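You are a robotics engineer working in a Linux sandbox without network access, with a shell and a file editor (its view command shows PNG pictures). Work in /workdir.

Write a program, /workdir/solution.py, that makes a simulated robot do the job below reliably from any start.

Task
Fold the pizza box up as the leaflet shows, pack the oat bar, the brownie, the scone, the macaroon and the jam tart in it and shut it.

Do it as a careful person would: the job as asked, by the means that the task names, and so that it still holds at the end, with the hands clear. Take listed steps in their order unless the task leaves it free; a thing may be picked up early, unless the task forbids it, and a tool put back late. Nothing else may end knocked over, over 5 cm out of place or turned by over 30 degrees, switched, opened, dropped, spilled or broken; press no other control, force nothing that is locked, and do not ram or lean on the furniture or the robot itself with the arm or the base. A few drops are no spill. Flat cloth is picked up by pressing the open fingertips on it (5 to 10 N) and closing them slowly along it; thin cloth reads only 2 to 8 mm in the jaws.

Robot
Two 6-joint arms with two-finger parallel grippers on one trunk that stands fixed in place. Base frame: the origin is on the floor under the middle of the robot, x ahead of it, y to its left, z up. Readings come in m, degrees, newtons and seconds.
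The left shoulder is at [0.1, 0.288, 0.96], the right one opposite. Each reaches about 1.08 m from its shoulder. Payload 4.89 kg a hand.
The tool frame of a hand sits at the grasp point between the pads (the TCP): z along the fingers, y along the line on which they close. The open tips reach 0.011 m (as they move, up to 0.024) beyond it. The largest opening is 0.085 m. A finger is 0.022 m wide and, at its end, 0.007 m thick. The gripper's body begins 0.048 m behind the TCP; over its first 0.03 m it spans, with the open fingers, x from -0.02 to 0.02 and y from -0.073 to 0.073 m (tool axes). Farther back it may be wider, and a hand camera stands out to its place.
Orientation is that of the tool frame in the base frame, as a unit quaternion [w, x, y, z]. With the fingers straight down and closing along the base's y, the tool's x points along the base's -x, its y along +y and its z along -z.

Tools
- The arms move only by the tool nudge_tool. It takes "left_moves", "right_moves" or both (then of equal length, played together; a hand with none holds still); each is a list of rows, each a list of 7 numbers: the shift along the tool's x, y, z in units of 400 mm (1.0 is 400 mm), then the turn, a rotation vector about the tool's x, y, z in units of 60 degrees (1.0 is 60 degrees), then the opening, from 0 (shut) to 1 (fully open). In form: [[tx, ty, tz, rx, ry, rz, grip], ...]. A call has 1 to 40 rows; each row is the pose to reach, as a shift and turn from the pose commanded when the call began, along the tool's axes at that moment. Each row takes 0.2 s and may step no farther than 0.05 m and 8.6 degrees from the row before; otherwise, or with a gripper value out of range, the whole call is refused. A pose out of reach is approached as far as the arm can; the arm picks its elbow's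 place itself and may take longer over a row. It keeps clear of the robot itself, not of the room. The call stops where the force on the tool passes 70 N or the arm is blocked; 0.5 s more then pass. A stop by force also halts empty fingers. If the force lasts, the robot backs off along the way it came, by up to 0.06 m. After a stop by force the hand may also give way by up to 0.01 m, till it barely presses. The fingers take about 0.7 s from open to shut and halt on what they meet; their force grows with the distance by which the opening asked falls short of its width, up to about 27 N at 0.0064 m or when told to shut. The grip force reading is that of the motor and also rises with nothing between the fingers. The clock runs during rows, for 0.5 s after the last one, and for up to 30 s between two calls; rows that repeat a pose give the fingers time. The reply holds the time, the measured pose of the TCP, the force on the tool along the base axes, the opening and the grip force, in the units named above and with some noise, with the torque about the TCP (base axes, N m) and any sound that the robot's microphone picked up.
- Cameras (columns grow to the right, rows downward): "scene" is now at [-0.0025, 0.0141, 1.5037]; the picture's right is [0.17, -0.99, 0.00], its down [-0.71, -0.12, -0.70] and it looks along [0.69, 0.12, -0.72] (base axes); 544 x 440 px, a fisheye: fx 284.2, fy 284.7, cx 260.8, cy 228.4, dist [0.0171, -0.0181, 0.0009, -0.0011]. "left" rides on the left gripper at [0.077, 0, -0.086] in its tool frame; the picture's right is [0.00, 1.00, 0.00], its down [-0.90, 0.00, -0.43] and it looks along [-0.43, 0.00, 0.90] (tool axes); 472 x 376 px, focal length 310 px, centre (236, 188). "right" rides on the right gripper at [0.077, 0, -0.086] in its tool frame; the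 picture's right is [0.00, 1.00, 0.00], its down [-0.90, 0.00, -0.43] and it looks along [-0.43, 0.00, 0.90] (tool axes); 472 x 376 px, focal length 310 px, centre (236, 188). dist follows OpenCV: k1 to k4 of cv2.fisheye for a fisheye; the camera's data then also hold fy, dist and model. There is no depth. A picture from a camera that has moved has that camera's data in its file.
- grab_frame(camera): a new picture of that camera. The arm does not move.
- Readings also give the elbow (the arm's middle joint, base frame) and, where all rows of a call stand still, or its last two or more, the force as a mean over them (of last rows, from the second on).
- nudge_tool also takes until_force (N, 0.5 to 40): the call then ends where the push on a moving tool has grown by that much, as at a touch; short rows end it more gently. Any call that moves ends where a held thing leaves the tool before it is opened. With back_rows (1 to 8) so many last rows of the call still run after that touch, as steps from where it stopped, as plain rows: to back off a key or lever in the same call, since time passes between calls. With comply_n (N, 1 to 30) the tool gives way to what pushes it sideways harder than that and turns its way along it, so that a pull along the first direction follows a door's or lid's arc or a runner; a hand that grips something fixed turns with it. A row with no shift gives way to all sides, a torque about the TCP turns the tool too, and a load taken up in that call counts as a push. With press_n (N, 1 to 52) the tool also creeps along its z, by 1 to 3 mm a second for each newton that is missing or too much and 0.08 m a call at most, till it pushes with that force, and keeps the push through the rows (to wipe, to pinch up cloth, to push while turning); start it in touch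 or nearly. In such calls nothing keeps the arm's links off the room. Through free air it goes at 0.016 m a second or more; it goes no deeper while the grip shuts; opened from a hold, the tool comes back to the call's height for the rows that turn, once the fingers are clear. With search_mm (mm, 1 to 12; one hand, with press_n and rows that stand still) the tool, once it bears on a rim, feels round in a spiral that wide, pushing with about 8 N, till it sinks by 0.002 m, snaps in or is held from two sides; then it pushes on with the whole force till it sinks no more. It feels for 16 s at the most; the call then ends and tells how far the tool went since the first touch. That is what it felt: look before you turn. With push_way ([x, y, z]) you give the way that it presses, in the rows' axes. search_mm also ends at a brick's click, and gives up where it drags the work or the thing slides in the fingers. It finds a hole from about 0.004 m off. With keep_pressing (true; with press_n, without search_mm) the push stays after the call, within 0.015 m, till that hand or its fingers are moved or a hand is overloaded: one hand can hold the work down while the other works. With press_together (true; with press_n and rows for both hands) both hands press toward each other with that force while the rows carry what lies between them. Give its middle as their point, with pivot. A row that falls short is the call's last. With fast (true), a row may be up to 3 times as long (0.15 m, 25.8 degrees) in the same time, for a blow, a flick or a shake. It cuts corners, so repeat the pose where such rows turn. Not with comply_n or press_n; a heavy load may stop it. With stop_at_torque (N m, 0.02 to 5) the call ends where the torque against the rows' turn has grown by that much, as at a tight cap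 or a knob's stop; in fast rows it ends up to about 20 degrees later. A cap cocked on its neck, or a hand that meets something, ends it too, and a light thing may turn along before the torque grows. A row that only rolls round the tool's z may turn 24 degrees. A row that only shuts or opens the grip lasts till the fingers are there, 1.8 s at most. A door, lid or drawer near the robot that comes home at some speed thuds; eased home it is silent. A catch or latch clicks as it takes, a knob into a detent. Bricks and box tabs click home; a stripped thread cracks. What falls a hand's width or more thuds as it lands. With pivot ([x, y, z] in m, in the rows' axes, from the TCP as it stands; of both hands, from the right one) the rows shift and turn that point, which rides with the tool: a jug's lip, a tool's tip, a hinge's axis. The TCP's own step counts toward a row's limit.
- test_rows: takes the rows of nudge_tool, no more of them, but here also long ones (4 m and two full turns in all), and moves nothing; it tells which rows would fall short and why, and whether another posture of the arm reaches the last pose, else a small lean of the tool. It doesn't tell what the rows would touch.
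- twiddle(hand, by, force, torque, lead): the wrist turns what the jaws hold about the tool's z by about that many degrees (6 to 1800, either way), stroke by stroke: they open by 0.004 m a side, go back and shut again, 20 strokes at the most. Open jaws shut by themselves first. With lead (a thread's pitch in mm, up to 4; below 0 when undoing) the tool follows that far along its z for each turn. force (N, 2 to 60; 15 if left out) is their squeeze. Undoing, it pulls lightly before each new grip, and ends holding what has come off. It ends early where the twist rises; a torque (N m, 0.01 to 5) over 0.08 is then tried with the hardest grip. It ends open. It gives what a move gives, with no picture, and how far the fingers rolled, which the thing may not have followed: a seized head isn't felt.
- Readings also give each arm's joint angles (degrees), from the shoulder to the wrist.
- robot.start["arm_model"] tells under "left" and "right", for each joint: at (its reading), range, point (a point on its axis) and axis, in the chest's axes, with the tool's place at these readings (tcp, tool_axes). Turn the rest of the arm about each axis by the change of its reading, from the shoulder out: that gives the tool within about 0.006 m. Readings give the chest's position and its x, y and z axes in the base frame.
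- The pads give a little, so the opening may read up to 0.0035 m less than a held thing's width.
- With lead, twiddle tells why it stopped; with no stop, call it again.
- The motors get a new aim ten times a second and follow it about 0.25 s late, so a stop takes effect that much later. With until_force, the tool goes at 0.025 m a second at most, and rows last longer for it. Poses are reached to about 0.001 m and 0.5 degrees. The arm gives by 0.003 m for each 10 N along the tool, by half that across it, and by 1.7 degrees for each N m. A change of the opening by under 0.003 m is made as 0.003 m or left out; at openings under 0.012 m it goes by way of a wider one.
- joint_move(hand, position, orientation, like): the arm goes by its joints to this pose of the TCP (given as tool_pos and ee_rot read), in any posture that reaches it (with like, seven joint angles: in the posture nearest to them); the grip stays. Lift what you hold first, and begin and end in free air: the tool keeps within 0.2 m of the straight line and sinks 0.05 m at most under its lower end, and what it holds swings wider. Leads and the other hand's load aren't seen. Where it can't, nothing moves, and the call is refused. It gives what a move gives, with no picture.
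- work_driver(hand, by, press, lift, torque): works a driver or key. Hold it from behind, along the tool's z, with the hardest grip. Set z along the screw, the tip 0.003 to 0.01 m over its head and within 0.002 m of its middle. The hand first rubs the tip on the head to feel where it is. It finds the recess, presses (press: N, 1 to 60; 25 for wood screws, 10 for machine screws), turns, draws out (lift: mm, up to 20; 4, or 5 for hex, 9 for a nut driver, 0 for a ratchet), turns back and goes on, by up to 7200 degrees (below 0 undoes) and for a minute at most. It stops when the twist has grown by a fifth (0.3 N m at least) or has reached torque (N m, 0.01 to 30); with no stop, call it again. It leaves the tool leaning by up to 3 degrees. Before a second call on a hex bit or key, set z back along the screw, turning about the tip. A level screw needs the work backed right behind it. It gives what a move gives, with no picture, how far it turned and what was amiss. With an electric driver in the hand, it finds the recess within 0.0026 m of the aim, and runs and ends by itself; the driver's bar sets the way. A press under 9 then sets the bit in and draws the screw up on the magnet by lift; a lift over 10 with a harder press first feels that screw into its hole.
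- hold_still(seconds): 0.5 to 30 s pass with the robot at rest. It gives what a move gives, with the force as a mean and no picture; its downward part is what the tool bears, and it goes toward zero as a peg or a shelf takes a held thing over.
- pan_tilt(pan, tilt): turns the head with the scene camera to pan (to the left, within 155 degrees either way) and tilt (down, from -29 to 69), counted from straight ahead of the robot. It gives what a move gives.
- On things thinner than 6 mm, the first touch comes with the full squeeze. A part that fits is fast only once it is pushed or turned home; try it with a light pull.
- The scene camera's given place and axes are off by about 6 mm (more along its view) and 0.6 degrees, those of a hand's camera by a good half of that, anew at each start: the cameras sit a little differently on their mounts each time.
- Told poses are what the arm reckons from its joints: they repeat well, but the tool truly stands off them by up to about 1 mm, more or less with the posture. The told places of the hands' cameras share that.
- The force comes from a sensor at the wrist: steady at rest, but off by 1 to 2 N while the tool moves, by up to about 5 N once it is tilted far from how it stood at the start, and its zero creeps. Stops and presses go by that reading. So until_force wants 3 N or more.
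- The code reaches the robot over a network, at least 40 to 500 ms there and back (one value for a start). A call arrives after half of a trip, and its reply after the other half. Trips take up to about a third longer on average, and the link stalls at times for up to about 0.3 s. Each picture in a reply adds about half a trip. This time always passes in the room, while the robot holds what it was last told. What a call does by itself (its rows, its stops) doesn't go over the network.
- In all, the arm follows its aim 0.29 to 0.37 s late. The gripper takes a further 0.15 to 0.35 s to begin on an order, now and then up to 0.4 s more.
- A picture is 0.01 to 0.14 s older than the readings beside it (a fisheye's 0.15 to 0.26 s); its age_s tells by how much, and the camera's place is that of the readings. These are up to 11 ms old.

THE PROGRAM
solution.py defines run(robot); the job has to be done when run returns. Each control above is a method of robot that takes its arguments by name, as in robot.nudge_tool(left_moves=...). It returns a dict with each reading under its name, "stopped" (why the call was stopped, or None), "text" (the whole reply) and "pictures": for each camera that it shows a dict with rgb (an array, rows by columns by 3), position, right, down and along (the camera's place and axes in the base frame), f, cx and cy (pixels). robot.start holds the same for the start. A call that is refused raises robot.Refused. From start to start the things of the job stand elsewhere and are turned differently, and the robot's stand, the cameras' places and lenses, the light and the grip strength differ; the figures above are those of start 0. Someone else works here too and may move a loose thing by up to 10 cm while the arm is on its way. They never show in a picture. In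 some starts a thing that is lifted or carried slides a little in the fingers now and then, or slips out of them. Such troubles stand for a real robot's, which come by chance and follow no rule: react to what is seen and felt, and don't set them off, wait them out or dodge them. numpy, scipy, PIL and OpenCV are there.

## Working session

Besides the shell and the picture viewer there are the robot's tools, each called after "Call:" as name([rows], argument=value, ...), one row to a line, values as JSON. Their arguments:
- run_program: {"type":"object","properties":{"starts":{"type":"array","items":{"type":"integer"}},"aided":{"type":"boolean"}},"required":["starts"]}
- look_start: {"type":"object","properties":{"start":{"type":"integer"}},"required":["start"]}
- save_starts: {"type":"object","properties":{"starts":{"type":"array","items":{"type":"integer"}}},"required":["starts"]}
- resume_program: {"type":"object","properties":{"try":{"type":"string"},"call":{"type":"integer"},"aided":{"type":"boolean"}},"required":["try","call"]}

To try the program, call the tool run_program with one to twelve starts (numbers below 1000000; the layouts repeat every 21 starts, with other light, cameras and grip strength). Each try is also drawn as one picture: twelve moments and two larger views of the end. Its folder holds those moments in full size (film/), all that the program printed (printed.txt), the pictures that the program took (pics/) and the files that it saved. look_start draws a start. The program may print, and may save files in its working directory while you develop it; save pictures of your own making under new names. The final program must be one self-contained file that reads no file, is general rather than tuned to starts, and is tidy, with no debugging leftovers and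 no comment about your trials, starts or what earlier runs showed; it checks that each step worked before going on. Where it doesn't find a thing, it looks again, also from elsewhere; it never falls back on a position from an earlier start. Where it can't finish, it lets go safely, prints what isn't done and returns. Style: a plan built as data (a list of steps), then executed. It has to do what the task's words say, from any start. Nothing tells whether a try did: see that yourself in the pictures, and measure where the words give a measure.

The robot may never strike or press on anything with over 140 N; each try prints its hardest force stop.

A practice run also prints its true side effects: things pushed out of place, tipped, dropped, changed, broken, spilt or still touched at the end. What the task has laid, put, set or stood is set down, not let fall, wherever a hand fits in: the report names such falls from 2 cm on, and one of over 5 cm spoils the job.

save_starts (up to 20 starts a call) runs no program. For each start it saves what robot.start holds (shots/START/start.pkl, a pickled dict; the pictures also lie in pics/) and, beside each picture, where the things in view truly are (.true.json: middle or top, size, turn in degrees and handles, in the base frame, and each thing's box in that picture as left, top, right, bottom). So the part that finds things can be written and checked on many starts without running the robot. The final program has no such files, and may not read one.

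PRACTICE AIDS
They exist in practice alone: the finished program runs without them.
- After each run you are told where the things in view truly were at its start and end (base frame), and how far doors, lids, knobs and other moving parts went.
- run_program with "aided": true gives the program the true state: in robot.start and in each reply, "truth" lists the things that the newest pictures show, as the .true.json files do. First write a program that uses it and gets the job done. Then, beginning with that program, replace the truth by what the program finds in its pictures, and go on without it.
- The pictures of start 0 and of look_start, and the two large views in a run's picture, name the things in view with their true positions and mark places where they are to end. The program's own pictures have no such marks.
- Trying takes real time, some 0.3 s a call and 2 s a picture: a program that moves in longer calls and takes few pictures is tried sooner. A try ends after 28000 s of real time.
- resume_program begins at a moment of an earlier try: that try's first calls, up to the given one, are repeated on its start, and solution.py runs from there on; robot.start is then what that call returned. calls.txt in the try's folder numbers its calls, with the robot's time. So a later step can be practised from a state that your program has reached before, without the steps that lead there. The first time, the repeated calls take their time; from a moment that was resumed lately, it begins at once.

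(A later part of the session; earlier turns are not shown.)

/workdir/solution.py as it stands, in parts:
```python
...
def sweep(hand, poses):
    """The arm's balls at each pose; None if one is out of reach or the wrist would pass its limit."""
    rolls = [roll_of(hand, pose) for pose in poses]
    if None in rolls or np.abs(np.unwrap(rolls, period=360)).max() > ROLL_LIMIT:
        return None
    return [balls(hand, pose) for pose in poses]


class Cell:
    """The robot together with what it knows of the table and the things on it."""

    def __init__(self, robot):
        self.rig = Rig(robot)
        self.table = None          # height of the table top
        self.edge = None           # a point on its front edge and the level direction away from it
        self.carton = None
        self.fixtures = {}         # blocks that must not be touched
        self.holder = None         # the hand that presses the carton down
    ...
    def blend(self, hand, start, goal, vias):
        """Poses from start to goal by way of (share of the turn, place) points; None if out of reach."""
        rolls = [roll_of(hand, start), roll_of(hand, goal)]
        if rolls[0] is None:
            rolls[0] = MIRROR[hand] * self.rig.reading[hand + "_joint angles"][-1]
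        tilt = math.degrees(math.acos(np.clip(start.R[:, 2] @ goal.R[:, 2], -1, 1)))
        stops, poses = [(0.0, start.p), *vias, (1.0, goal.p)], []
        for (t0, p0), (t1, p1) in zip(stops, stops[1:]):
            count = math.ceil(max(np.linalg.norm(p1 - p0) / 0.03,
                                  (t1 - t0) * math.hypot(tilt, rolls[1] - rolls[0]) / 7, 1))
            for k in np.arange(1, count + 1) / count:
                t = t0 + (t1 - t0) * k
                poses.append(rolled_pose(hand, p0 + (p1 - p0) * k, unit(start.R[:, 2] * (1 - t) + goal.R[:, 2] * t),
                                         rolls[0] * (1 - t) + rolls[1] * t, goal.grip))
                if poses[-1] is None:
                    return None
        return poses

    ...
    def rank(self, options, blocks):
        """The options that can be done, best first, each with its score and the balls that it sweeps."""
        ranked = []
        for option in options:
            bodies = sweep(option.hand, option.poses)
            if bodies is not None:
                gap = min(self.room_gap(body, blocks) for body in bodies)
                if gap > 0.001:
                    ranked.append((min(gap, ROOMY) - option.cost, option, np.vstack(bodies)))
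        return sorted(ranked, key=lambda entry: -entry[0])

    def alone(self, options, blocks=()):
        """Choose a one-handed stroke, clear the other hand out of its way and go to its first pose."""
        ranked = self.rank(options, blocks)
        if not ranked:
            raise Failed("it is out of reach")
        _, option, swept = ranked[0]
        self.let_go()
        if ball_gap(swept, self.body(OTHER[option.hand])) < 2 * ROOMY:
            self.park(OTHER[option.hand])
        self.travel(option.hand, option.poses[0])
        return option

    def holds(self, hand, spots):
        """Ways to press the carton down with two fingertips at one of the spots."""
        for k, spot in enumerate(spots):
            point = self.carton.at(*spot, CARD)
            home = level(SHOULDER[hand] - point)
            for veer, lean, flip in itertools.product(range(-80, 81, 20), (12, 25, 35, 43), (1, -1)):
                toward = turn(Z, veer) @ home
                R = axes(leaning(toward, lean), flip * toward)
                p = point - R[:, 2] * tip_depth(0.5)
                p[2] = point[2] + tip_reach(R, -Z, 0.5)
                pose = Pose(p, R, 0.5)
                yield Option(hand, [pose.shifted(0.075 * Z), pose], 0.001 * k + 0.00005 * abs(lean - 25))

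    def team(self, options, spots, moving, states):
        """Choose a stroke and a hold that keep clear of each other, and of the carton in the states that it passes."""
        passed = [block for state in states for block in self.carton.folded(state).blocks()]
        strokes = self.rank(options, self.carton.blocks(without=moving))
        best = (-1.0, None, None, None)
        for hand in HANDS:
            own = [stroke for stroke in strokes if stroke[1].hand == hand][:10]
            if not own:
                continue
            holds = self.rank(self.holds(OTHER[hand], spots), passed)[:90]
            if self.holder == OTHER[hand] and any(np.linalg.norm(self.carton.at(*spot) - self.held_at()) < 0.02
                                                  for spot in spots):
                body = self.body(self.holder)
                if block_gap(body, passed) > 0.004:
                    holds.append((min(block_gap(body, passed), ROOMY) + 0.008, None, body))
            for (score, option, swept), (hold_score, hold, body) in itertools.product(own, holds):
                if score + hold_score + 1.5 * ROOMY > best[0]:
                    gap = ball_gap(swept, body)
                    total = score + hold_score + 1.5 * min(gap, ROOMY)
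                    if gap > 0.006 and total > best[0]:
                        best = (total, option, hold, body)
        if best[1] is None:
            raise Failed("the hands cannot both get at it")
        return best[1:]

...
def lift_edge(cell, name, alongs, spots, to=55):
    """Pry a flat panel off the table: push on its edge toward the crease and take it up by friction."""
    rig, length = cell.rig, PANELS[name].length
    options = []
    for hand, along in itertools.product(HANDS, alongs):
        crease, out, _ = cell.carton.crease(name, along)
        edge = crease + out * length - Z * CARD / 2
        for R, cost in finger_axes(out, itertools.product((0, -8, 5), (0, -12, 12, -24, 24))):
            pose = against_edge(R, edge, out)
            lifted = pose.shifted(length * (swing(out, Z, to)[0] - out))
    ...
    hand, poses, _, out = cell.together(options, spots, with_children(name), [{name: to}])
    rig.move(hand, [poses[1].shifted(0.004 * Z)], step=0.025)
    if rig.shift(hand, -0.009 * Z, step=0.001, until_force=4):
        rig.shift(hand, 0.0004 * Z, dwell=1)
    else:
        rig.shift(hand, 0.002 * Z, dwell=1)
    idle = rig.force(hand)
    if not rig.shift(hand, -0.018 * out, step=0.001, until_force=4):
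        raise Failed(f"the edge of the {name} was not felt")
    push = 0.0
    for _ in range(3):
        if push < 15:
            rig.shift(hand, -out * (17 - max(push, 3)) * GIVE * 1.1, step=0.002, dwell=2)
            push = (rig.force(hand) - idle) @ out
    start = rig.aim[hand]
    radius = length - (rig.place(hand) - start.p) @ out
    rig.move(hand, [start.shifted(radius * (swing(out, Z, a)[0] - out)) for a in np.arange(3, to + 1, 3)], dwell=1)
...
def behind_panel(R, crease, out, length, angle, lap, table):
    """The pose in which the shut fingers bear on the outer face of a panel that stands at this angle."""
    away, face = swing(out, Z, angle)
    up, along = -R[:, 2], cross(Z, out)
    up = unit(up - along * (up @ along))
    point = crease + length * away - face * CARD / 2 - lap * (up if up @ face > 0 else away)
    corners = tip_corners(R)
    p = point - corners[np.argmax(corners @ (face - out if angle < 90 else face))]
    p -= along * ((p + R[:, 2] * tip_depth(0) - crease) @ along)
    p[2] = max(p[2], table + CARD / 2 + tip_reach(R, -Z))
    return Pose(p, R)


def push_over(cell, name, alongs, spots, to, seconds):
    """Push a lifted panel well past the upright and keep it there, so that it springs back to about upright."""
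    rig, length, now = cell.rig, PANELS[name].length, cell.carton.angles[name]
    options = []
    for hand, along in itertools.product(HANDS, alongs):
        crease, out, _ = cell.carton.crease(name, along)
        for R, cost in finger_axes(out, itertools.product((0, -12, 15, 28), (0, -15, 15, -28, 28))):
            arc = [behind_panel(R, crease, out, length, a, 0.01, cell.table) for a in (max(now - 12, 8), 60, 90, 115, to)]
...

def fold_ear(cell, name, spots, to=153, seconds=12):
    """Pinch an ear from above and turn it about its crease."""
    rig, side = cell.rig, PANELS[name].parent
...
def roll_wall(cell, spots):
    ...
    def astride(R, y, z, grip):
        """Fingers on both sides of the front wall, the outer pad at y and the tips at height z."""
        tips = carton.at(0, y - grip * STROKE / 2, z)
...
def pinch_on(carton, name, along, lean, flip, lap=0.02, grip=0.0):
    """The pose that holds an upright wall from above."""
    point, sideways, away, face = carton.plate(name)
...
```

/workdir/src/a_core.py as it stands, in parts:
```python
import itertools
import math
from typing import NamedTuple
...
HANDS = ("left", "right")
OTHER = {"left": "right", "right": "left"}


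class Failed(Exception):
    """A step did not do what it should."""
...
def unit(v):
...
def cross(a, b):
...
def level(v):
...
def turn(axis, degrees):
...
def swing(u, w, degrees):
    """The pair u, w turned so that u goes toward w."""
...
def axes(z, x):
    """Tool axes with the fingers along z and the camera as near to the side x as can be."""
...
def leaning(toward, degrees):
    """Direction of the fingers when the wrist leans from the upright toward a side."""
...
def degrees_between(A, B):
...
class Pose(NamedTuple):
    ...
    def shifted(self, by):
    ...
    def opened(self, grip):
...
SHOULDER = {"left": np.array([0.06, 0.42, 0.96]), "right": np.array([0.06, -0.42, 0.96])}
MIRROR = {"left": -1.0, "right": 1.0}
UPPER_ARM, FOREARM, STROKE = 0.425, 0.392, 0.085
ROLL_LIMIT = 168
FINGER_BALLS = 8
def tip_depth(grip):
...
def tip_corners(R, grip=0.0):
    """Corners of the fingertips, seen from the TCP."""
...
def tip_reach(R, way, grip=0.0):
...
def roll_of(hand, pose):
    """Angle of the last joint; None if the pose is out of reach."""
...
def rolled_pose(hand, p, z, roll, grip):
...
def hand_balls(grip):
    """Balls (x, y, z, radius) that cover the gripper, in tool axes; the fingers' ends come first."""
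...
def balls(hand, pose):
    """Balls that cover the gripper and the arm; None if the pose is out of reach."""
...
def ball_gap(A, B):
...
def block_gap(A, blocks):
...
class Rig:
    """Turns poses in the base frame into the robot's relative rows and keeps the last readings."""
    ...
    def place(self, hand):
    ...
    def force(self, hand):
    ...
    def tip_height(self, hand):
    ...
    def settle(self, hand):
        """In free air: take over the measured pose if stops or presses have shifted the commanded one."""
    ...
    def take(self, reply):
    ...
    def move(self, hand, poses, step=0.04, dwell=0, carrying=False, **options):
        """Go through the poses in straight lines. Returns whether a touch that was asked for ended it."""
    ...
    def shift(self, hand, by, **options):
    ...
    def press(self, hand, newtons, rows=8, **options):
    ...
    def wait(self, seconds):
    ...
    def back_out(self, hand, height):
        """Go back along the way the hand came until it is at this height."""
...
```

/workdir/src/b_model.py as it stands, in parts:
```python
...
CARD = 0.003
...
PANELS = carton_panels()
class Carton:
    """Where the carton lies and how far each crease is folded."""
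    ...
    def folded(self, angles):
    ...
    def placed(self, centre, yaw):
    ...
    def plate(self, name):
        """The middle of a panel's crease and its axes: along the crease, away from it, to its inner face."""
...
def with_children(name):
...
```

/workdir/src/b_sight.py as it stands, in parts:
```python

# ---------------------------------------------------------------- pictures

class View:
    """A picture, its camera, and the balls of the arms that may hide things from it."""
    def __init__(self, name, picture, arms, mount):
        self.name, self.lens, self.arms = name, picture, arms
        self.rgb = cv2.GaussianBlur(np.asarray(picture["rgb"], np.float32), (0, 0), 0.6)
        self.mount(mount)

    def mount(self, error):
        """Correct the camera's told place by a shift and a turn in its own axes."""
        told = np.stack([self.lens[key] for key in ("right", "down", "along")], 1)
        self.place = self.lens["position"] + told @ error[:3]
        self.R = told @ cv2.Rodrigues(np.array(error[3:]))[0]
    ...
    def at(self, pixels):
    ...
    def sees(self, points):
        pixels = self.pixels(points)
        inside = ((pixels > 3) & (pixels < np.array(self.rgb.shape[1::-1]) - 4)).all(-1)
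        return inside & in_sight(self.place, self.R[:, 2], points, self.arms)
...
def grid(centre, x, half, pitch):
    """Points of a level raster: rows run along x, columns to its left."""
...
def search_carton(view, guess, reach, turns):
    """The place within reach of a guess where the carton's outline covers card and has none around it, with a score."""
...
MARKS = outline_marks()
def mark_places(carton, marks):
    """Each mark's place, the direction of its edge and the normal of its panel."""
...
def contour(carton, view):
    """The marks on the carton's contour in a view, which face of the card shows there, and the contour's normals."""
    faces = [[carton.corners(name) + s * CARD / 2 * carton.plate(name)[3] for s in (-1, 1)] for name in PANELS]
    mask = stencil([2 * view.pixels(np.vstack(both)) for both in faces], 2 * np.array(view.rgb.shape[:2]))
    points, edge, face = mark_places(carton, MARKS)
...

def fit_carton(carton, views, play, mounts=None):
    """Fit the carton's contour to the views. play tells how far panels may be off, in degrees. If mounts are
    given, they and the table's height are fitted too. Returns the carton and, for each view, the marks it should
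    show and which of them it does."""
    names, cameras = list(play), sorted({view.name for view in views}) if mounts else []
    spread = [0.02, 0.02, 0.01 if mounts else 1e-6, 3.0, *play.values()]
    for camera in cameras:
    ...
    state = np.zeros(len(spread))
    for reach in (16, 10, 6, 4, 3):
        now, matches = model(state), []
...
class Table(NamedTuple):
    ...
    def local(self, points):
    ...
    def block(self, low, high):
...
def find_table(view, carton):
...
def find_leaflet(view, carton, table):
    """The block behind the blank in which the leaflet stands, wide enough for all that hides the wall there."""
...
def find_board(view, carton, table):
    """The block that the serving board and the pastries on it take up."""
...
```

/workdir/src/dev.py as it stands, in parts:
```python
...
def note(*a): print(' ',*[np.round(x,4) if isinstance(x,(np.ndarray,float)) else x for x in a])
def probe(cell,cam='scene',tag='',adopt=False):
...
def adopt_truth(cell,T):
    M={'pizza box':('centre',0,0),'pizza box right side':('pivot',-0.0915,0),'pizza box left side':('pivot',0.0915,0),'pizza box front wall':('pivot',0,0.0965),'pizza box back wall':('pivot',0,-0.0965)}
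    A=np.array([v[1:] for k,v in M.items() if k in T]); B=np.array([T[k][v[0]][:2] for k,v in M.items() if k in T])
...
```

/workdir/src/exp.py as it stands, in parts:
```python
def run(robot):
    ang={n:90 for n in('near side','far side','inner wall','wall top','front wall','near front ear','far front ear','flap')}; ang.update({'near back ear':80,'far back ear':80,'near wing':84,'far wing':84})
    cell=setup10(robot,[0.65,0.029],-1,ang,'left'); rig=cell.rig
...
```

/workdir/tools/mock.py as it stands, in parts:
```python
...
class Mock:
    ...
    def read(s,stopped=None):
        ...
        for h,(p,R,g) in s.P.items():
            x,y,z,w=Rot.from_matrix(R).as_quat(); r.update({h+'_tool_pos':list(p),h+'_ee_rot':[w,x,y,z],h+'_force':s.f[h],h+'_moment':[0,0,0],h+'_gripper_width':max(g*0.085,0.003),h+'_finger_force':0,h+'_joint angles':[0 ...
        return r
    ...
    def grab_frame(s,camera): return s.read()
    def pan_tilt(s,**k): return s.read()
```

```bash
cd /workdir && cat > src/c_motion.py <<'E'


# ---------------------------------------------------------------- keeping clear

ROOMY = 0.02
CLEAR = 0.1                                   # height over the table at which a hand is free to travel
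HIGH = 1.24                                   # height at which a hand hides nothing from the head
CAMERA_PLACE = np.array([0.077, 0, -0.086])
CAMERA_AXES = np.stack([Y, unit([-0.9, 0, -0.43]), unit([-0.43, 0, 0.9])], 1)


class Option(NamedTuple):
    """One way to do a stroke: the hand, the choices made, their cost and the poses that the hand passes."""
    hand: str
    choice: tuple
    cost: float
    poses: list


def sweep(hand, poses):
    """The arm's balls at each pose; None if one is out of reach or the wrist would pass its limit."""
    rolls = []
    for pose in poses:
        rolls.append(roll_of(hand, pose))
        if rolls[-1] is None:
            return None
    if np.abs(np.unwrap(rolls, period=360)).max() > ROLL_LIMIT:
        return None
    return [balls(hand, pose) for pose in poses]


class Cell:
    """The robot together with what it knows of the table and the things on it."""

    def __init__(self, robot):
        self.rig = Rig(robot)
        self.mounts = {camera: np.zeros(6) for camera in (*HANDS, "scene")}
        self.table = None
        self.fixtures = {}         # blocks that must not be touched
        self.carton = None
        self.fresh = False         # whether the carton has been held, and left alone, since it was last seen
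        self.holder = None         # the hand that presses the carton down
        self.pastries = {}
        self.packed = {}

    @property
    def top(self):
        return self.table.corner[2]

    def room_gap(self, body, blocks=()):
        top = self.table.block((0, 0, -0.1), (self.table.depth, self.table.length, 0))
        return min(block_gap(body[FINGER_BALLS:], [top]), block_gap(body, [*self.fixtures.values(), *blocks]))

    def body(self, hand):
        pose = self.rig.aim[hand]
        for back in np.arange(0, 0.2, 0.01):
            body = balls(hand, pose.shifted(back * unit(SHOULDER[hand] - pose.p)))
            if body is not None:
                return body
        return hand_balls(pose.grip) * [0, 0, 0, 1] + [*pose.p, 0.1]

    # Routes

    def blend(self, hand, start, goal, vias):
        """Poses from start to goal by way of (share of the turn, place) points; None if out of reach."""
        rolls = [roll_of(hand, start), roll_of(hand, goal)]
        if rolls[0] is None:
            rolls[0] = MIRROR[hand] * self.rig.reading[hand + "_joint angles"][-1]
        tilt = math.degrees(math.acos(np.clip(start.R[:, 2] @ goal.R[:, 2], -1, 1)))
        stops, poses = [(0.0, start.p), *vias, (1.0, goal.p)], []
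        for (t0, p0), (t1, p1) in zip(stops, stops[1:]):
            count = math.ceil(max(np.linalg.norm(p1 - p0) / 0.035,
                                  (t1 - t0) * math.hypot(tilt, rolls[1] - rolls[0]) / 7, 1))
            for k in np.arange(1, count + 1) / count:
                t = t0 + (t1 - t0) * k
                poses.append(rolled_pose(hand, p0 + (p1 - p0) * k, unit(start.R[:, 2] * (1 - t) + goal.R[:, 2] * t),
                                         rolls[0] * (1 - t) + rolls[1] * t, goal.grip))
                if poses[-1] is None:
                    return None
        return poses

    def route(self, hand, goal):
        """The shortest way found that keeps clear of everything."""
        start, other, blocks = self.rig.aim[hand], self.body(OTHER[hand]), self.carton.blocks()

        def gap(pose):
            body = balls(hand, pose)
            if body is None:
                return ROOMY
            return min(self.room_gap(body, blocks), ball_gap(body, other), body[:FINGER_BALLS, 2].min() - self.top - 0.02)

        wanted = min(ROOMY, gap(start) - 0.003, gap(goal) - 0.003)
        home = level(SHOULDER[hand] - (start.p + goal.p) / 2)
        chance, best, best_gap = np.random.default_rng(0), None, -1.0
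        for size in (0, *np.linspace(0.03, 0.3, 300)):
            shares = np.sort(chance.choice([0, 0, 0.25, 0.5, 0.75, 1, 1], chance.integers(1, 4) if size else 0))
            vias = [(chance.choice([t, 0.5]) if len(shares) == 1 else t, start.p + (goal.p - start.p) * t
                     + size * (chance.uniform(0, 1) * Z + chance.uniform(-0.1, 1) * home
                               + chance.uniform(-1, 1) * cross(Z, home))) for t in shares]
            poses = self.blend(hand, start, goal, vias)
            if poses is None:
                continue
            least = 1.0
            for k in chance.permutation(len(poses)):
                least = min(least, gap(poses[k]))
                if least < min(best_gap, wanted):
                    break
            if least >= wanted:
                return poses
            if least > best_gap:
                best, best_gap = poses, least
        return best if best_gap > 0.006 else None

    def travel(self, hand, goal):
        if hand == self.holder:
            self.let_go()
        self.rig.settle(hand)
        poses = self.route(hand, goal)
        if poses is None and self.park(OTHER[hand]):
            poses = self.route(hand, goal)
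        if poses is None:
            raise Failed(f"there is no free way for the {hand} hand")
        self.rig.move(hand, poses, step=0.045)
        self.rig.settle(hand)

    def park(self, hand, avoid=None, height=HIGH):
        """Take a hand back toward its shoulder, clear of the balls to avoid."""
        if hand == self.holder:
            self.let_go()
        self.rig.settle(hand)
        now = self.rig.aim[hand]
        avoid = self.body(OTHER[hand]) if avoid is None else np.vstack([avoid, self.body(OTHER[hand])])
        roll, places = np.clip(roll_of(hand, now) or 0, -120, 120), []
        for bearing in range(-75, 46, 15):
            p = SHOULDER[hand] + 0.38 * swing(X, Y, bearing)[0]
            pose = rolled_pose(hand, np.array([p[0], p[1], height]), -Z, roll, now.grip)
            body = balls(hand, pose)
            places.append((2 * min(self.room_gap(body), 0.05) + min(ball_gap(body, avoid), 0.15)
                           - 0.0003 * abs(bearing - math.degrees(math.asin(self.table.inward[1]))), pose))
        for _, pose in sorted(places, key=lambda place: -place[0])[:2]:
            poses = self.route(hand, pose)
            if poses:
                self.rig.move(hand, poses, step=0.045)
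                return True
        return False

    def make_way(self, hand, swept):
        """Clear the other hand out of the balls that this one will sweep."""
        if self.holder != OTHER[hand] and ball_gap(swept, self.body(OTHER[hand])) < 2 * ROOMY:
            self.park(OTHER[hand], swept, self.top + 0.3)

    def rise(self, hand):
        self.rig.shift(hand, max(self.top + CLEAR + 0.002 - self.rig.aim[hand].p[2], 0) * Z, step=0.03)

    def rank(self, options, blocks):
        """The options that can be done, best first, each with its score and the balls that it sweeps."""
        ranked = []
        for option in options:
            bodies = sweep(option.hand, option.poses)
            if bodies is not None:
                gap = min(self.room_gap(body, blocks) for body in bodies)
                if gap > 0.001:
                    ranked.append((min(gap, ROOMY) - option.cost, option, np.vstack(bodies)))
        return sorted(ranked, key=lambda entry: -entry[0])

    def options(self, stroke, choices, hands=HANDS):
        """stroke(carton, *choice) gives a cost and poses."""
        made = [(choice, *stroke(self.carton, *choice)) for choice in itertools.product(*choices)]
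        return [Option(hand, *entry) for hand in hands for entry in made]

    # Looking

    def view(self, camera):
        picture = self.rig.robot.grab_frame(camera=camera)["pictures"][camera]
        return View(camera, picture, np.vstack([self.body(hand) for hand in HANDS]), self.mounts[camera])

    def foresee(self, hand, pose):
        """The view that a hand would have from a pose."""
        right, down, along = (pose.R @ CAMERA_AXES).T
        picture = {**self.rig.robot.start["pictures"][hand], "position": pose.p + pose.R @ CAMERA_PLACE,
                   "right": right, "down": down, "along": along}
        arms = [balls(hand, pose), *([self.body(self.holder)] if self.holder else [])]
        return View(hand, picture, np.vstack(arms), np.zeros(6))

    def viewpoints(self, hands, target, distance, slant=0):
        """Poses that point a hand's camera at a target, about slant degrees off the vertical; the best first."""
        options = []
        for hand, (lean, veer), roll in itertools.product(
                hands, [(0, 0), *itertools.product((18, 36), (0, -50, 50))], range(0, 360, 30)):
            home = level(SHOULDER[hand] - target)
            R = axes(leaning(turn(Z, veer) @ home, lean), turn(Z, roll) @ home)
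            along = R @ CAMERA_AXES[:, 2]
            pose = Pose(target - distance * along - R @ CAMERA_PLACE, R, 1.0)
            cost = 0.0004 * abs(math.degrees(math.acos(-along[2])) - slant) + 0.0001 * lean
            effort = 0.00004 * degrees_between(R, self.rig.aim[hand].R) + 0.01 * np.linalg.norm(pose.p - self.rig.aim[hand].p)
            options.append(Option(hand, (), cost + effort, [pose]))
        return [(score, option, body) for score, option, body in self.rank(options, self.carton.blocks())
                if score + option.cost > 0.012 and (not self.holder or ball_gap(body, self.body(self.holder)) > ROOMY)]

    def telling(self, carton, view, marks):
        """Which marks have bare table behind them and run across the carton, and which run along it."""
        points, edge, _ = mark_places(carton, marks)
        behind = view.place + (points - view.place) * ((self.top - view.place[2]) / (points[:, 2:] - view.place[2]))
        depth, along, _ = self.table.local(behind).T
        bare = (depth > 0.015) & (along > 0.015) & (along < self.table.length - 0.015)
        for centre, R, half in self.fixtures.values():
            bare &= (np.abs((behind - centre) @ R)[:, :2] > half[:2] + 0.008).any(1)
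        across = np.abs(edge @ carton.x) > 0.6
        return bare & across, bare & ~across

    def best_views(self, hands, focus, slant=0):
        """Viewpoints sorted by how much of the carton's contour they show."""
        rated = []
        for score, option, body in self.viewpoints(hands, self.carton.at(*focus), 0.33, slant)[:24]:
            view = self.foresee(option.hand, option.poses[0])
            across, along = self.telling(self.carton, view, contour(self.carton, view))
            rated.append((score + 0.0008 * min(across.sum(), 40) + 0.0005 * min(along.sum(), 60), option, body))
        return sorted(rated, key=lambda entry: -entry[0])

    def agrees(self, carton, matches, loose=()):
        """Whether the marks that must show were found, leaving out the panels whose angles are in doubt."""
        for view, marks, hits in matches:
            firm = ~np.isin(marks[:, 0], [list(PANELS).index(n) for name in loose for n in with_children(name)])
            for expected in self.telling(carton, view, marks):
                if hits[expected & firm].sum() < 0.5 * (expected & firm).sum() - 3:
                    return False
        return True

    def fit(self, view, watch):
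        """Fit the carton to a view; watch gives panels with other angles that they may have. Returns whether it fits."""
        play = {name: 3.0 for name, angle in self.carton.angles.items() if angle} | dict.fromkeys(watch, 7.0)
        best = (-1.0, None, None)
        for angles in [{}, *({name: angle} for name, others in watch.items() for angle in others)]:
            carton, matches = fit_carton(self.carton.folded(angles), [view], play)
            found = expected = 1
            for _, marks, hits in matches:
                bare = np.logical_or(*self.telling(carton, view, marks))
                found, expected = found + hits[bare].sum(), expected + bare.sum()
            if found / expected > best[0] + 0.04:
                best = (found / expected, carton, matches)
            if best[0] > 0.88:
                break
        _, carton, matches = best
        if not self.agrees(carton, matches, watch):
            return False
        self.carton = self.carton.placed(carton.centre, carton.yaw).folded({name: carton.angles[name] for name in watch})
        return True

    def look(self, hands=HANDS, focus=(0, 0), watch=None, slant=0):
        """Take a hand's camera over the carton and bring the carton's place and the watched angles up to date."""
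        tried = []
        for _, option, body in self.best_views([hand for hand in hands if hand != self.holder], focus, slant):
            if any(degrees_between(R, option.poses[0].R) < 40 for R in tried):
                continue
            tried.append(option.poses[0].R)
            self.make_way(option.hand, body)
            self.travel(option.hand, option.poses[0])
            if self.fit(self.view(option.hand), watch or {}):
                self.fresh = bool(self.holder)
                return
            if len(tried) == 2:
                break
        raise Failed("the carton is not seen where it should be")

    def glance(self, hand):
        """Make sure, from where a hand is, that the carton has not been moved since the last look."""
        view = self.view(hand)
        carton, matches = fit_carton(self.carton, [view], {n: 3.0 for n, angle in self.carton.angles.items() if angle})
        if not self.agrees(carton, matches) or np.linalg.norm(carton.centre - self.carton.centre) > 0.008:
            raise Failed("the carton has been moved")

    # Sharing the work between the hands

    def alone(self, stroke, choices, blocks):
        """Choose a one-handed stroke, clear the other hand out of its way and go to its first pose."""
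        self.let_go()
        ranked = self.rank(self.options(stroke, choices), blocks)
        if not ranked:
            raise Failed("it is out of reach")
        _, option, swept = ranked[0]
        self.make_way(option.hand, swept)
        self.travel(option.hand, option.poses[0])
        return option

    def holds(self, hand, spots):
        """Ways to press the carton down with two fingertips at one of the spots."""
        for k, spot in enumerate(spots):
            point = self.carton.at(*spot, CARD)
            if self.table.local(point)[0] < 0.035:
                continue
            home = level(SHOULDER[hand] - point)
            for veer, lean, flip in itertools.product(range(-80, 81, 20), (12, 25, 35, 43), (1, -1)):
                toward = turn(Z, veer) @ home
                R = axes(leaning(toward, lean), flip * toward)
                p = point - R[:, 2] * tip_depth(0.5)
                p[2] = point[2] + tip_reach(R, -Z, 0.5)
                pose = Pose(p, R, 0.5)
                yield Option(hand, (), 0.001 * k + 0.00005 * abs(lean - 25), [pose.shifted(0.085 * Z), pose])

    def team(self, options, spots, moving, states):
        """Choose a stroke and a hold that keep clear of each other, and of the carton in the states that it passes."""
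        passed = [block for state in states for block in self.carton.folded(state).blocks()]
        strokes = self.rank(options, self.carton.blocks(without=moving))
        best = (-1.0, None, None, None)
        for hand in HANDS:
            own = [stroke for stroke in strokes if stroke[1].hand == hand][:14]
            if not own:
                continue
            holds = self.rank(self.holds(OTHER[hand], spots), passed)[:120]
            if self.holder == OTHER[hand] and any(np.linalg.norm(self.carton.at(*spot) - self.held_at()) < 0.025
                                                  for spot in spots):
                body = self.body(self.holder)
                if block_gap(body, passed) > 0.004:
                    holds.insert(0, (min(block_gap(body, passed), ROOMY) + 0.012, None, body))
            for (score, option, swept), (hold_score, hold, body) in itertools.product(own, holds):
                if score + hold_score + 1.5 * ROOMY > best[0]:
                    gap = ball_gap(swept, body)
                    total = score + hold_score + 1.5 * min(gap, ROOMY)
                    if gap > 0.006 and total > best[0]:
                        best = (total, option, hold, body)
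        if best[1] is None:
            raise Failed("the hands cannot both get at it")
        return best[1:]

    def hold(self, option, body):
        self.let_go()
        self.make_way(option.hand, body)
        self.travel(option.hand, option.poses[0])
        if self.rig.move(option.hand, [option.poses[1].shifted(0.004 * Z)], step=0.005, until_force=8):
            raise Failed("something is under the holding hand")
        self.holder = option.hand
        self.rig.press(self.holder, 40, keep_pressing=True)

    def together(self, stroke, choices, spots, moving, states, watch=None):
        """Choose as team does, press the carton down, look at it and go to the stroke's first pose."""
        for _ in range(3):
            before = self.carton
            option, hold, body = self.team(self.options(stroke, choices), spots, moving, states)
            if hold:
                self.hold(hold, body)
            elif self.rig.force(self.holder)[2] < 25:
                self.rig.press(self.holder, 40, keep_pressing=True)
            if not self.fresh:
                self.look([option.hand], focus=(0, np.clip(spots[0][1], -0.16, 0)), watch=watch)
            if np.linalg.norm(self.carton.centre - before.centre) < 0.006 and abs(self.carton.yaw - before.yaw) < 2:
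                poses = stroke(self.carton, *option.choice)[1]
                self.travel(option.hand, poses[0])
                if self.holder:
                    self.fresh = False
                    return option.hand, option.choice, poses
        raise Failed("the carton does not stay where it is held")

    def held_at(self):
        pose = self.rig.aim[self.holder]
        return pose.p + pose.R[:, 2] * tip_depth(pose.grip)

    def let_go(self):
        hand, self.holder, self.fresh = self.holder, None, False
        if hand:
            self.rig.shift(hand, 0.035 * Z, step=0.012)
            self.rig.settle(hand)
            self.rise(hand)


# ---------------------------------------------------------------- getting one's bearings

def head_view(cell, point):
    cell.rig.take(cell.rig.robot.pan_tilt(pan=math.degrees(math.atan2(point[1], point[0])), tilt=45))
    cell.rig.wait(0.6)
    return cell.view("scene")


def measure_room(cell, view):
    """The table, and what stands on it and may stand round it."""
    table = cell.table = find_table(view, cell.carton)
    length, depth = table.length, table.depth
    cell.fixtures = {
        "left wall": table.block((-1.5, length + 0.035, -0.7), (1, length + 0.5, 1.2)),
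        "right wall": table.block((-1.5, -0.5, -0.7), (1, -0.09, 1.2)),
        "right post": table.block((-0.05, -0.5, -0.7), (1, 0, 1.2)),
        "back wall": table.block((depth, -0.5, -0.7), (1, length + 0.5, 1.2)),
        "leaflet": find_leaflet(view, cell.carton, table),
        "board": find_board(view, cell.carton, table),
    }


def feel_table(cell):
    """The table's height, from a touch on the carton's base."""
    def stroke(carton, veer, lean, flip):
        toward = turn(Z, veer) @ -carton.x
        R = axes(leaning(toward, lean), flip * toward)
        pose = Pose(carton.at(0, 0, CARD) + Z * tip_reach(R, -Z), R)
        return 0.0004 * lean, [pose.shifted(0.08 * Z), pose.shifted(0.012 * Z)]

    hand, _, _, poses = cell.alone(stroke, [(0, -60, 60), (0, 15, 30), (1, -1)], [])
    cell.rig.move(hand, poses[1:], step=0.02)
    if not cell.rig.shift(hand, -0.024 * Z, step=0.001, until_force=4):
        raise Failed("the table was not felt")
    height = cell.rig.tip_height(hand) - CARD
    cell.rise(hand)
    return height


def survey(cell):
    """Find the blank and the room with the head, then the blank's exact place and the cameras' with both hands."""
    for hand in HANDS:
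        cell.rig.shift(hand, (HIGH - cell.rig.aim[hand].p[2]) * Z)
    found = []
    for pan in (-15, 25, -55, 60):
        ahead = Carton(0.7 * swing(X, Y, pan)[0] + TABLE_HEIGHT * Z, 0)
        found.append(search_carton(head_view(cell, ahead.centre), ahead, 0.45, np.arange(-180, 180, 5)))
        if found[-1][0] > 0.09:
            break
    guess = max(found, key=lambda entry: entry[0])[1]
    views = [head_view(cell, guess.centre)]
    score, guess = search_carton(views[0], guess, 0.15, np.arange(-180, 180, 5))
    if score < 0.06:
        raise Failed("the blank was not found")
    cell.carton = fit_carton(guess, views, {})[0]
    measure_room(cell, views[0])
    for hand in sorted(HANDS, key=lambda hand: np.linalg.norm(SHOULDER[hand] - cell.carton.centre)):
        choices, taken = cell.best_views([hand], (0, -0.02), slant=15), []
        for _ in range(min(3, len(choices))):
            _, option, body = max(choices, key=lambda entry: entry[0] + 0.0005 * min(
                [degrees_between(R, entry[1].poses[0].R) for R in taken] + [130]))
            taken.append(option.poses[0].R)
            cell.make_way(hand, body)
            cell.travel(hand, option.poses[0])
            views.append(cell.view(hand))
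    cell.carton, matches = fit_carton(cell.carton, views, {}, cell.mounts, height_play=0.01)
    measure_room(cell, views[0])
    if not cell.agrees(cell.carton, matches[1:]):
        raise Failed("the views of the blank do not agree")
    centre = np.array([*cell.carton.centre[:2], feel_table(cell)])
    cell.carton = fit_carton(cell.carton.placed(centre, cell.carton.yaw), views, {}, cell.mounts)[0]
    measure_room(cell, views[0])


def find_again(cell):
    """Lift both hands out of the head's view, search for the carton and look at it closely."""
    for hand in HANDS:
        cell.park(hand)
    view = head_view(cell, cell.carton.centre)
    score, guess = search_carton(view, cell.carton, 0.16, np.arange(-40, 41, 4))
    if score > 0.05:
        cell.carton = guess.placed(fit_carton(guess, [view], {})[0].centre, guess.yaw)
    cell.look()
E
python3 - <<'E'
p='/workdir/src/b_sight.py'; s=open(p).read()
s=s.replace('''        self.rgb = cv2.GaussianBlur(np.asarray(picture["rgb"], np.float32), (0, 0), 0.6)
        self.mount(mount)
''','''        self.shape = np.array(picture["rgb"].shape[:2])
        self.mount(mount)

    @functools.cached_property
    def rgb(self):
        return cv2.GaussianBlur(np.asarray(self.lens["rgb"], np.float32), (0, 0), 0.6)
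''').replace("np.array(self.rgb.shape[1::-1])","self.shape[::-1]").replace("2 * np.array(view.rgb.shape[:2])","2 * view.shape")
s=s.replace("def fit_carton(carton, views, play, mounts=None):","def fit_carton(carton, views, play, mounts=None, height_play=1e-6):")
s=s.replace('''If mounts are
    given, they and the table's height are fitted too. Returns the carton and, for each view, the marks it should
    show and which of them it does."""''','''If mounts are
    given, they are fitted too. Returns the carton and, for each view, the marks it should show and which it does."""''')
s=s.replace("0.01 if mounts else 1e-6","height_play").replace("for reach in (16, 10, 6, 4, 3):","for reach in (28, 16, 10, 6, 4, 3):")
open(p,'w').write(s)
p='/workdir/src/a_core.py'; s=open(p).read()
s=s.replace("import itertools\n","import functools\nimport itertools\n").replace('''OTHER = {"left": "right", "right": "left"}
''','''OTHER = {"left": "right", "right": "left"}
TABLE_HEIGHT = 0.74     # of a usual table; the first guess for looking and feeling
''')
open(p,'w').write(s)
E
cat > src/d_fold.py <<'E'


# ---------------------------------------------------------------- folding the tray

GIVE = 0.00036     # how far the arm yields sideways, in m for each N
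KEEPS = 0.59       # the share of a fold that stays once the card has sprung back
FLIPS = (1, -1)


def finger_axes(out, outward, sideways, flip):
    """Tool axes that turn the shut fingers' narrow side toward a crease, and their cost."""
    z = -Z - out * math.tan(math.radians(outward)) - cross(Z, out) * math.tan(math.radians(sideways))
    return axes(z, flip * out), 0.0004 * abs(outward) + 0.0003 * abs(sideways)


def lift_edge(cell, name, alongs, spots, to=55):
    """Pry a flat panel off the table: push on its edge toward the crease and take it up by friction."""
    rig, length = cell.rig, PANELS[name].length

    def stroke(carton, along, *lean):
        crease, out, _ = carton.crease(name, along)
        R, cost = finger_axes(out, *lean)
        sideways = cross(Z, out)
        edge = crease + out * length - Z * CARD / 2 - sideways * (R[:, 2] @ sideways) * tip_depth(0)
        pose = Pose(edge + out * tip_reach(R, -out) + Z * tip_reach(R, -Z), R)
        return 2 * cost + 0.001 * alongs.index(along), [
            pose.shifted(0.01 * out + 0.08 * Z), pose.shifted(0.01 * out), pose.shifted(length * (swing(out, Z, to)[0] - out))]

    hand, _, poses = cell.together(stroke, [alongs, (0, -8, 5), (0, -12, 12, -24, 24, -34, 34), FLIPS], spots,
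                                   with_children(name), [{name: to}])
    out = cell.carton.crease(name)[1]
    rig.move(hand, [poses[1].shifted(0.004 * Z)], step=0.025)
    if rig.shift(hand, -0.007 * Z, step=0.001, until_force=4):
        rig.shift(hand, 0.0004 * Z, dwell=1)
    else:
        rig.shift(hand, 0.0035 * Z, dwell=1)
    idle = rig.force(hand)
    if not rig.shift(hand, -0.018 * out, step=0.001, until_force=4):
        raise Failed(f"the edge of the {name} was not felt")
    push = 0.0
    for _ in range(3):
        if push < 15:
            rig.shift(hand, -out * (17 - max(push, 3)) * GIVE * 1.1, step=0.002, dwell=2)
            push = (rig.force(hand) - idle) @ out
    start = rig.aim[hand]
    radius = length - (rig.place(hand) - start.p) @ out
    rig.move(hand, [start.shifted(radius * (swing(out, Z, a)[0] - out)) for a in np.arange(3, to + 1, 3)], dwell=1)
    borne = (rig.force(hand) - idle) @ swing(out, Z, to)[0]
    note("lifted", name, hand, round(push, 1), round(borne, 1))
    rig.shift(hand, 0.03 * out + 0.005 * Z, step=0.02)
    cell.rise(hand)
    if borne < 3:
        raise Failed(f"the {name} did not come up with the finger")
    cell.carton = cell.carton.folded({name: 20})


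def behind_panel(R, crease, out, length, angle, lap, table):
    """The pose in which the shut fingers bear on the outer face of a panel that stands at this angle."""
    away, face = swing(out, Z, angle)
    up, along = -R[:, 2], cross(Z, out)
    up = unit(up - along * (up @ along))
    point = crease + length * away - face * CARD / 2 - lap * (up if up @ face > 0 else away)
    corners = tip_corners(R)
    p = point - corners[np.argmax(corners @ (face - out if angle < 90 else face))]
    p -= along * ((p + R[:, 2] * tip_depth(0) - crease) @ along)
    p[2] = max(p[2], table + CARD / 2 + tip_reach(R, -Z))
    return Pose(p, R)


def push_over(cell, name, alongs, spots, to):
    """Push a lifted panel well past the upright and keep it there, so that it springs back to about upright."""
    rig, begin = cell.rig, np.clip(cell.carton.angles[name] - 12, 8, 45)

    def arc(carton, along, R, angles):
        crease, out, _ = carton.crease(name, along)
        return [behind_panel(R, crease, out, PANELS[name].length, a, 0.01, cell.top) for a in angles]

    def stroke(carton, along, *lean):
        out = carton.crease(name)[1]
        R, cost = finger_axes(out, *lean)
        poses = arc(carton, along, R, (begin, 60, 90, 115, to))
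        first = poses[0].shifted(0.008 * out)
        return cost + 0.001 * alongs.index(along), [first.shifted(0.075 * Z), first, *poses, poses[2].shifted(0.05 * Z)]

    hand, (along, *_), poses = cell.together(stroke, [alongs, (0, -12, 15, 28), (0, -15, 15, -28, 28), FLIPS], spots,
                                             with_children(name), [{name: a} for a in (60, 90, 115, to)])
    idle = rig.force(hand)
    rig.move(hand, [poses[1], *arc(cell.carton, along, poses[0].R, np.arange(to, begin, -5)[::-1])], step=0.02, dwell=1)
    borne = np.linalg.norm(rig.force(hand) - idle)
    note("pushed", name, hand, round(borne, 1))
    probe(cell)
    rig.wait(9)
    rig.move(hand, arc(cell.carton, along, poses[0].R, np.arange(to, 69, -8)), step=0.025)
    cell.rise(hand)
    cell.carton = cell.carton.folded({name: KEEPS * (to - 4) if borne > 1.8 else 0})


def fold_up(cell, name, alongs, spots, to):
    """Fold a panel that lies on the table up to about a right angle."""
    for extra in (0, 4, 6):
        if cell.carton.angles[name] < 12:
            lift_edge(cell, name, alongs, spots)
        push_over(cell, name, alongs, spots, to + extra)
        cell.look(focus=(0, np.clip(spots[0][1], -0.16, 0)), watch={name: (68, 50, 20, 0)})
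        if cell.carton.angles[name] > KEEPS * to - 8:
            return
    raise Failed(f"the {name} does not stay up")


def fold_ear(cell, name, spots, to):
    """Pinch an ear from above and turn it about its crease."""
    rig, side, now = cell.rig, PANELS[name].parent, cell.carton.angles[name]

    def pinch(carton, angle, flip, grip=0.0, over=0.0):
        upright = carton.folded({side: np.clip(carton.angles[side], 86, 89.5)})
        crease, out, inner = upright.crease(name)
        up, away = upright.plate(side)[2], swing(out, inner, angle)[0]
        return Pose(crease + 0.038 * away + (0.013 + tip_depth(0) + over) * up, axes(-up, flip * away), grip)

    def stroke(carton, flip):
        return 0.0, [pinch(carton, now, flip, 0.55, 0.045), pinch(carton, now, flip, 0.55),
                     *(pinch(carton, a, flip) for a in (45, 80, 115, to)), pinch(carton, 92, flip, 0.25, 0.045)]

    hand, (flip,), poses = cell.together(stroke, [FLIPS], spots, with_children(side), [{name: a} for a in (now, 90, to)])
    if rig.move(hand, [poses[1]], step=0.005, until_force=6):
        raise Failed(f"the fingers came down on the {name}")
    rig.grip(hand, 0)
    if not 0.001 < rig.width(hand) < 0.006:
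        raise Failed(f"the {name} is not between the fingers")
    rig.move(hand, [pinch(cell.carton, a, flip) for a in np.linspace(now, to, 20)])
    note("ear", name, hand, rig.width(hand), rig.force(hand))
    probe(cell)
    rig.wait(9)
    held = 0.001 < rig.width(hand) < 0.006
    rig.move(hand, [pinch(cell.carton, a, flip) for a in np.linspace(to, 92, 9)])
    rig.grip(hand, 0.25)
    rig.move(hand, [poses[-1]], step=0.025)
    if not held:
        raise Failed(f"the {name} slipped out of the fingers")
    cell.carton = cell.carton.folded({name: KEEPS * to})


def wall_state(wall, roll):
    return {"front wall": wall, "wall top": roll / 3, "inner wall": roll * 2 / 3}


FRONT = [*with_children("front wall"), "near front ear", "far front ear"]


def raise_front(cell, spots):
    """Get under the inner wall, stand the front wall up against the ears and start the roll."""
    rig = cell.rig
    states = [(0, 16), (10, 20), (20, 22), (35, 24), (50, 25), (65, 25), (80, 25), (90, 30), (91, 50), (91, 70), (91, 90)]
    if cell.carton.angles["inner wall"] < 12:
        lift_edge(cell, "inner wall", (0,), spots)

    def arc(carton, R):
        return [behind_panel(R, carton.folded(wall_state(wall, roll)).crease("inner wall")[0], carton.y,
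                             PANELS["inner wall"].length, wall + roll, 0.012, cell.top) for wall, roll in states]

    def stroke(carton, outward, *lean):
        R, cost = finger_axes(carton.y, outward, *lean)
        poses = arc(carton, R)
        first = poses[0].shifted(0.012 * carton.y)
        return cost - 0.0008 * outward, [first.shifted(0.08 * Z), first, *poses[::2], poses[-1].shifted(0.06 * Z)]

    hand, _, poses = cell.together(stroke, [(22, 10), (0, -15, 15, -28, 28), FLIPS], spots, FRONT,
                                   [wall_state(*state) for state in states[::3]])
    way, idle = arc(cell.carton, poses[0].R), rig.force(hand)
    rig.move(hand, [poses[1]], step=0.025)
    rig.move(hand, way, step=0.006, dwell=1)
    borne = np.linalg.norm(rig.force(hand) - idle)
    note("front", hand, round(borne, 1))
    probe(cell)
    rig.move(hand, [*way[-2:3:-1], way[4].shifted(0.02 * cell.carton.y + 0.03 * Z)], step=0.02)
    cell.rise(hand)
    if borne < 2:
        raise Failed("the front wall was not felt")
    cell.carton = cell.carton.folded(wall_state(49, 36))


def top_press(carton, x, lean, back, roll):
    """A push down on the top of the front wall with the shut fingertips."""
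    R = axes(turn(carton.x, back) @ leaning(carton.x, lean), turn(Z, roll) @ carton.y)
    corners = tip_corners(R)
    lowest = corners[corners[:, 2] < corners[:, 2].min() + 0.004].mean(0)
    pose = Pose(carton.at(x, 0.092, 0.05) - lowest * [1, 1, 0] + Z * tip_reach(R, -Z), R)
    return 0.0001 * abs(lean) + 0.0004 * abs(back) + 0.002 * (roll % 180 > 0), [pose.shifted(0.05 * Z), pose]


def roll_wall(cell, spots):
    """Roll the inner wall over with one finger while the other backs the front wall, squeeze it and click it home."""
    rig, wide = cell.rig, 0.47

    def astride(carton, R, x, y, z, grip):
        """Fingers on both sides of the front wall, the outer pad at y and the tips at height z."""
        tips = carton.at(x, y - grip * STROKE / 2, z)
        return Pose(tips - carton.x * (R[:, 2] @ carton.x) * tip_depth(grip) + Z * tip_reach(R, -Z, grip), R, grip)

    def on_inner_wall(carton, R, x, wall, roll):
        point, _, away, face = carton.folded(wall_state(wall, roll)).plate("inner wall")
        touch = point + 0.032 * away - face * CARD / 2 - carton.centre
        return astride(carton, R, x, touch @ carton.y + 0.007 + wide * STROKE, touch[2], wide)

    def presses(hand, pinch):
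        """The other hand's pushes on the wall's top that keep clear of this hand's pinch."""
        body = balls(hand, pinch)
        gaps = [(score, option, ball_gap(swept, body)) for score, option, swept in tops[OTHER[hand]]]
        return sorted(((score + 1.5 * min(gap, ROOMY), option) for score, option, gap in gaps if gap > 0.005),
                      key=lambda entry: -entry[0])

    def stroke(carton, x, lean, flip):
        R = axes(leaning(carton.x, lean), flip * carton.x)
        first = on_inner_wall(carton, R, x, 45, 40).shifted(0.01 * carton.y)
        pinch = astride(carton, R, x, 0.099, 0.013, 0.14)
        helped = [presses(hand, pinch) for hand in HANDS if roll_of(hand, pinch) is not None]
        cost = 0.0005 * abs(lean) - min((found[0][0] if found else -1 for found in helped), default=-1)
        return cost, [first.shifted(0.03 * Z), first, on_inner_wall(carton, R, x, 90, 70),
                      astride(carton, R, x, 0.0995, 0.026, wide), pinch]

    places = [x for x in (-0.07, -0.048, 0.048, 0.07) if cell.table.local(cell.carton.at(x, 0.09))[0] > 0.005]
    tops = {hand: cell.rank(cell.options(top_press, [places, (0, -15, 15, -28, 28, -40, 40), (0, -10, 10), (0, 90, 180, 270)],
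                                         [hand]), []) for hand in HANDS}
    hand, (x, _, _), poses = cell.together(stroke, [(0.04, 0.02, -0.02), (0, -12, 12), FLIPS], spots, FRONT,
                                           [wall_state(90, 90)])
    carton, R, helpers = cell.carton, poses[0].R, presses(hand, poses[-1])
    if not helpers:
        raise Failed("the other hand cannot get at the wall's top")
    rig.move(hand, [poses[1], *(on_inner_wall(carton, R, x, *s) for s in ((55, 50), (70, 55), (85, 60), (90, 70)))], step=0.008)
    rig.move(hand, [astride(carton, R, x, 0.0995, z, wide) for z in (0.055, 0.026)], step=0.003, dwell=2)
    rig.move(hand, [astride(carton, R, x, 0.099, 0.026, grip) for grip in np.linspace(wide, 0.14, 22)], dwell=4)
    rig.move(hand, [poses[-1]], step=0.004)
    rig.grip(hand, 0)
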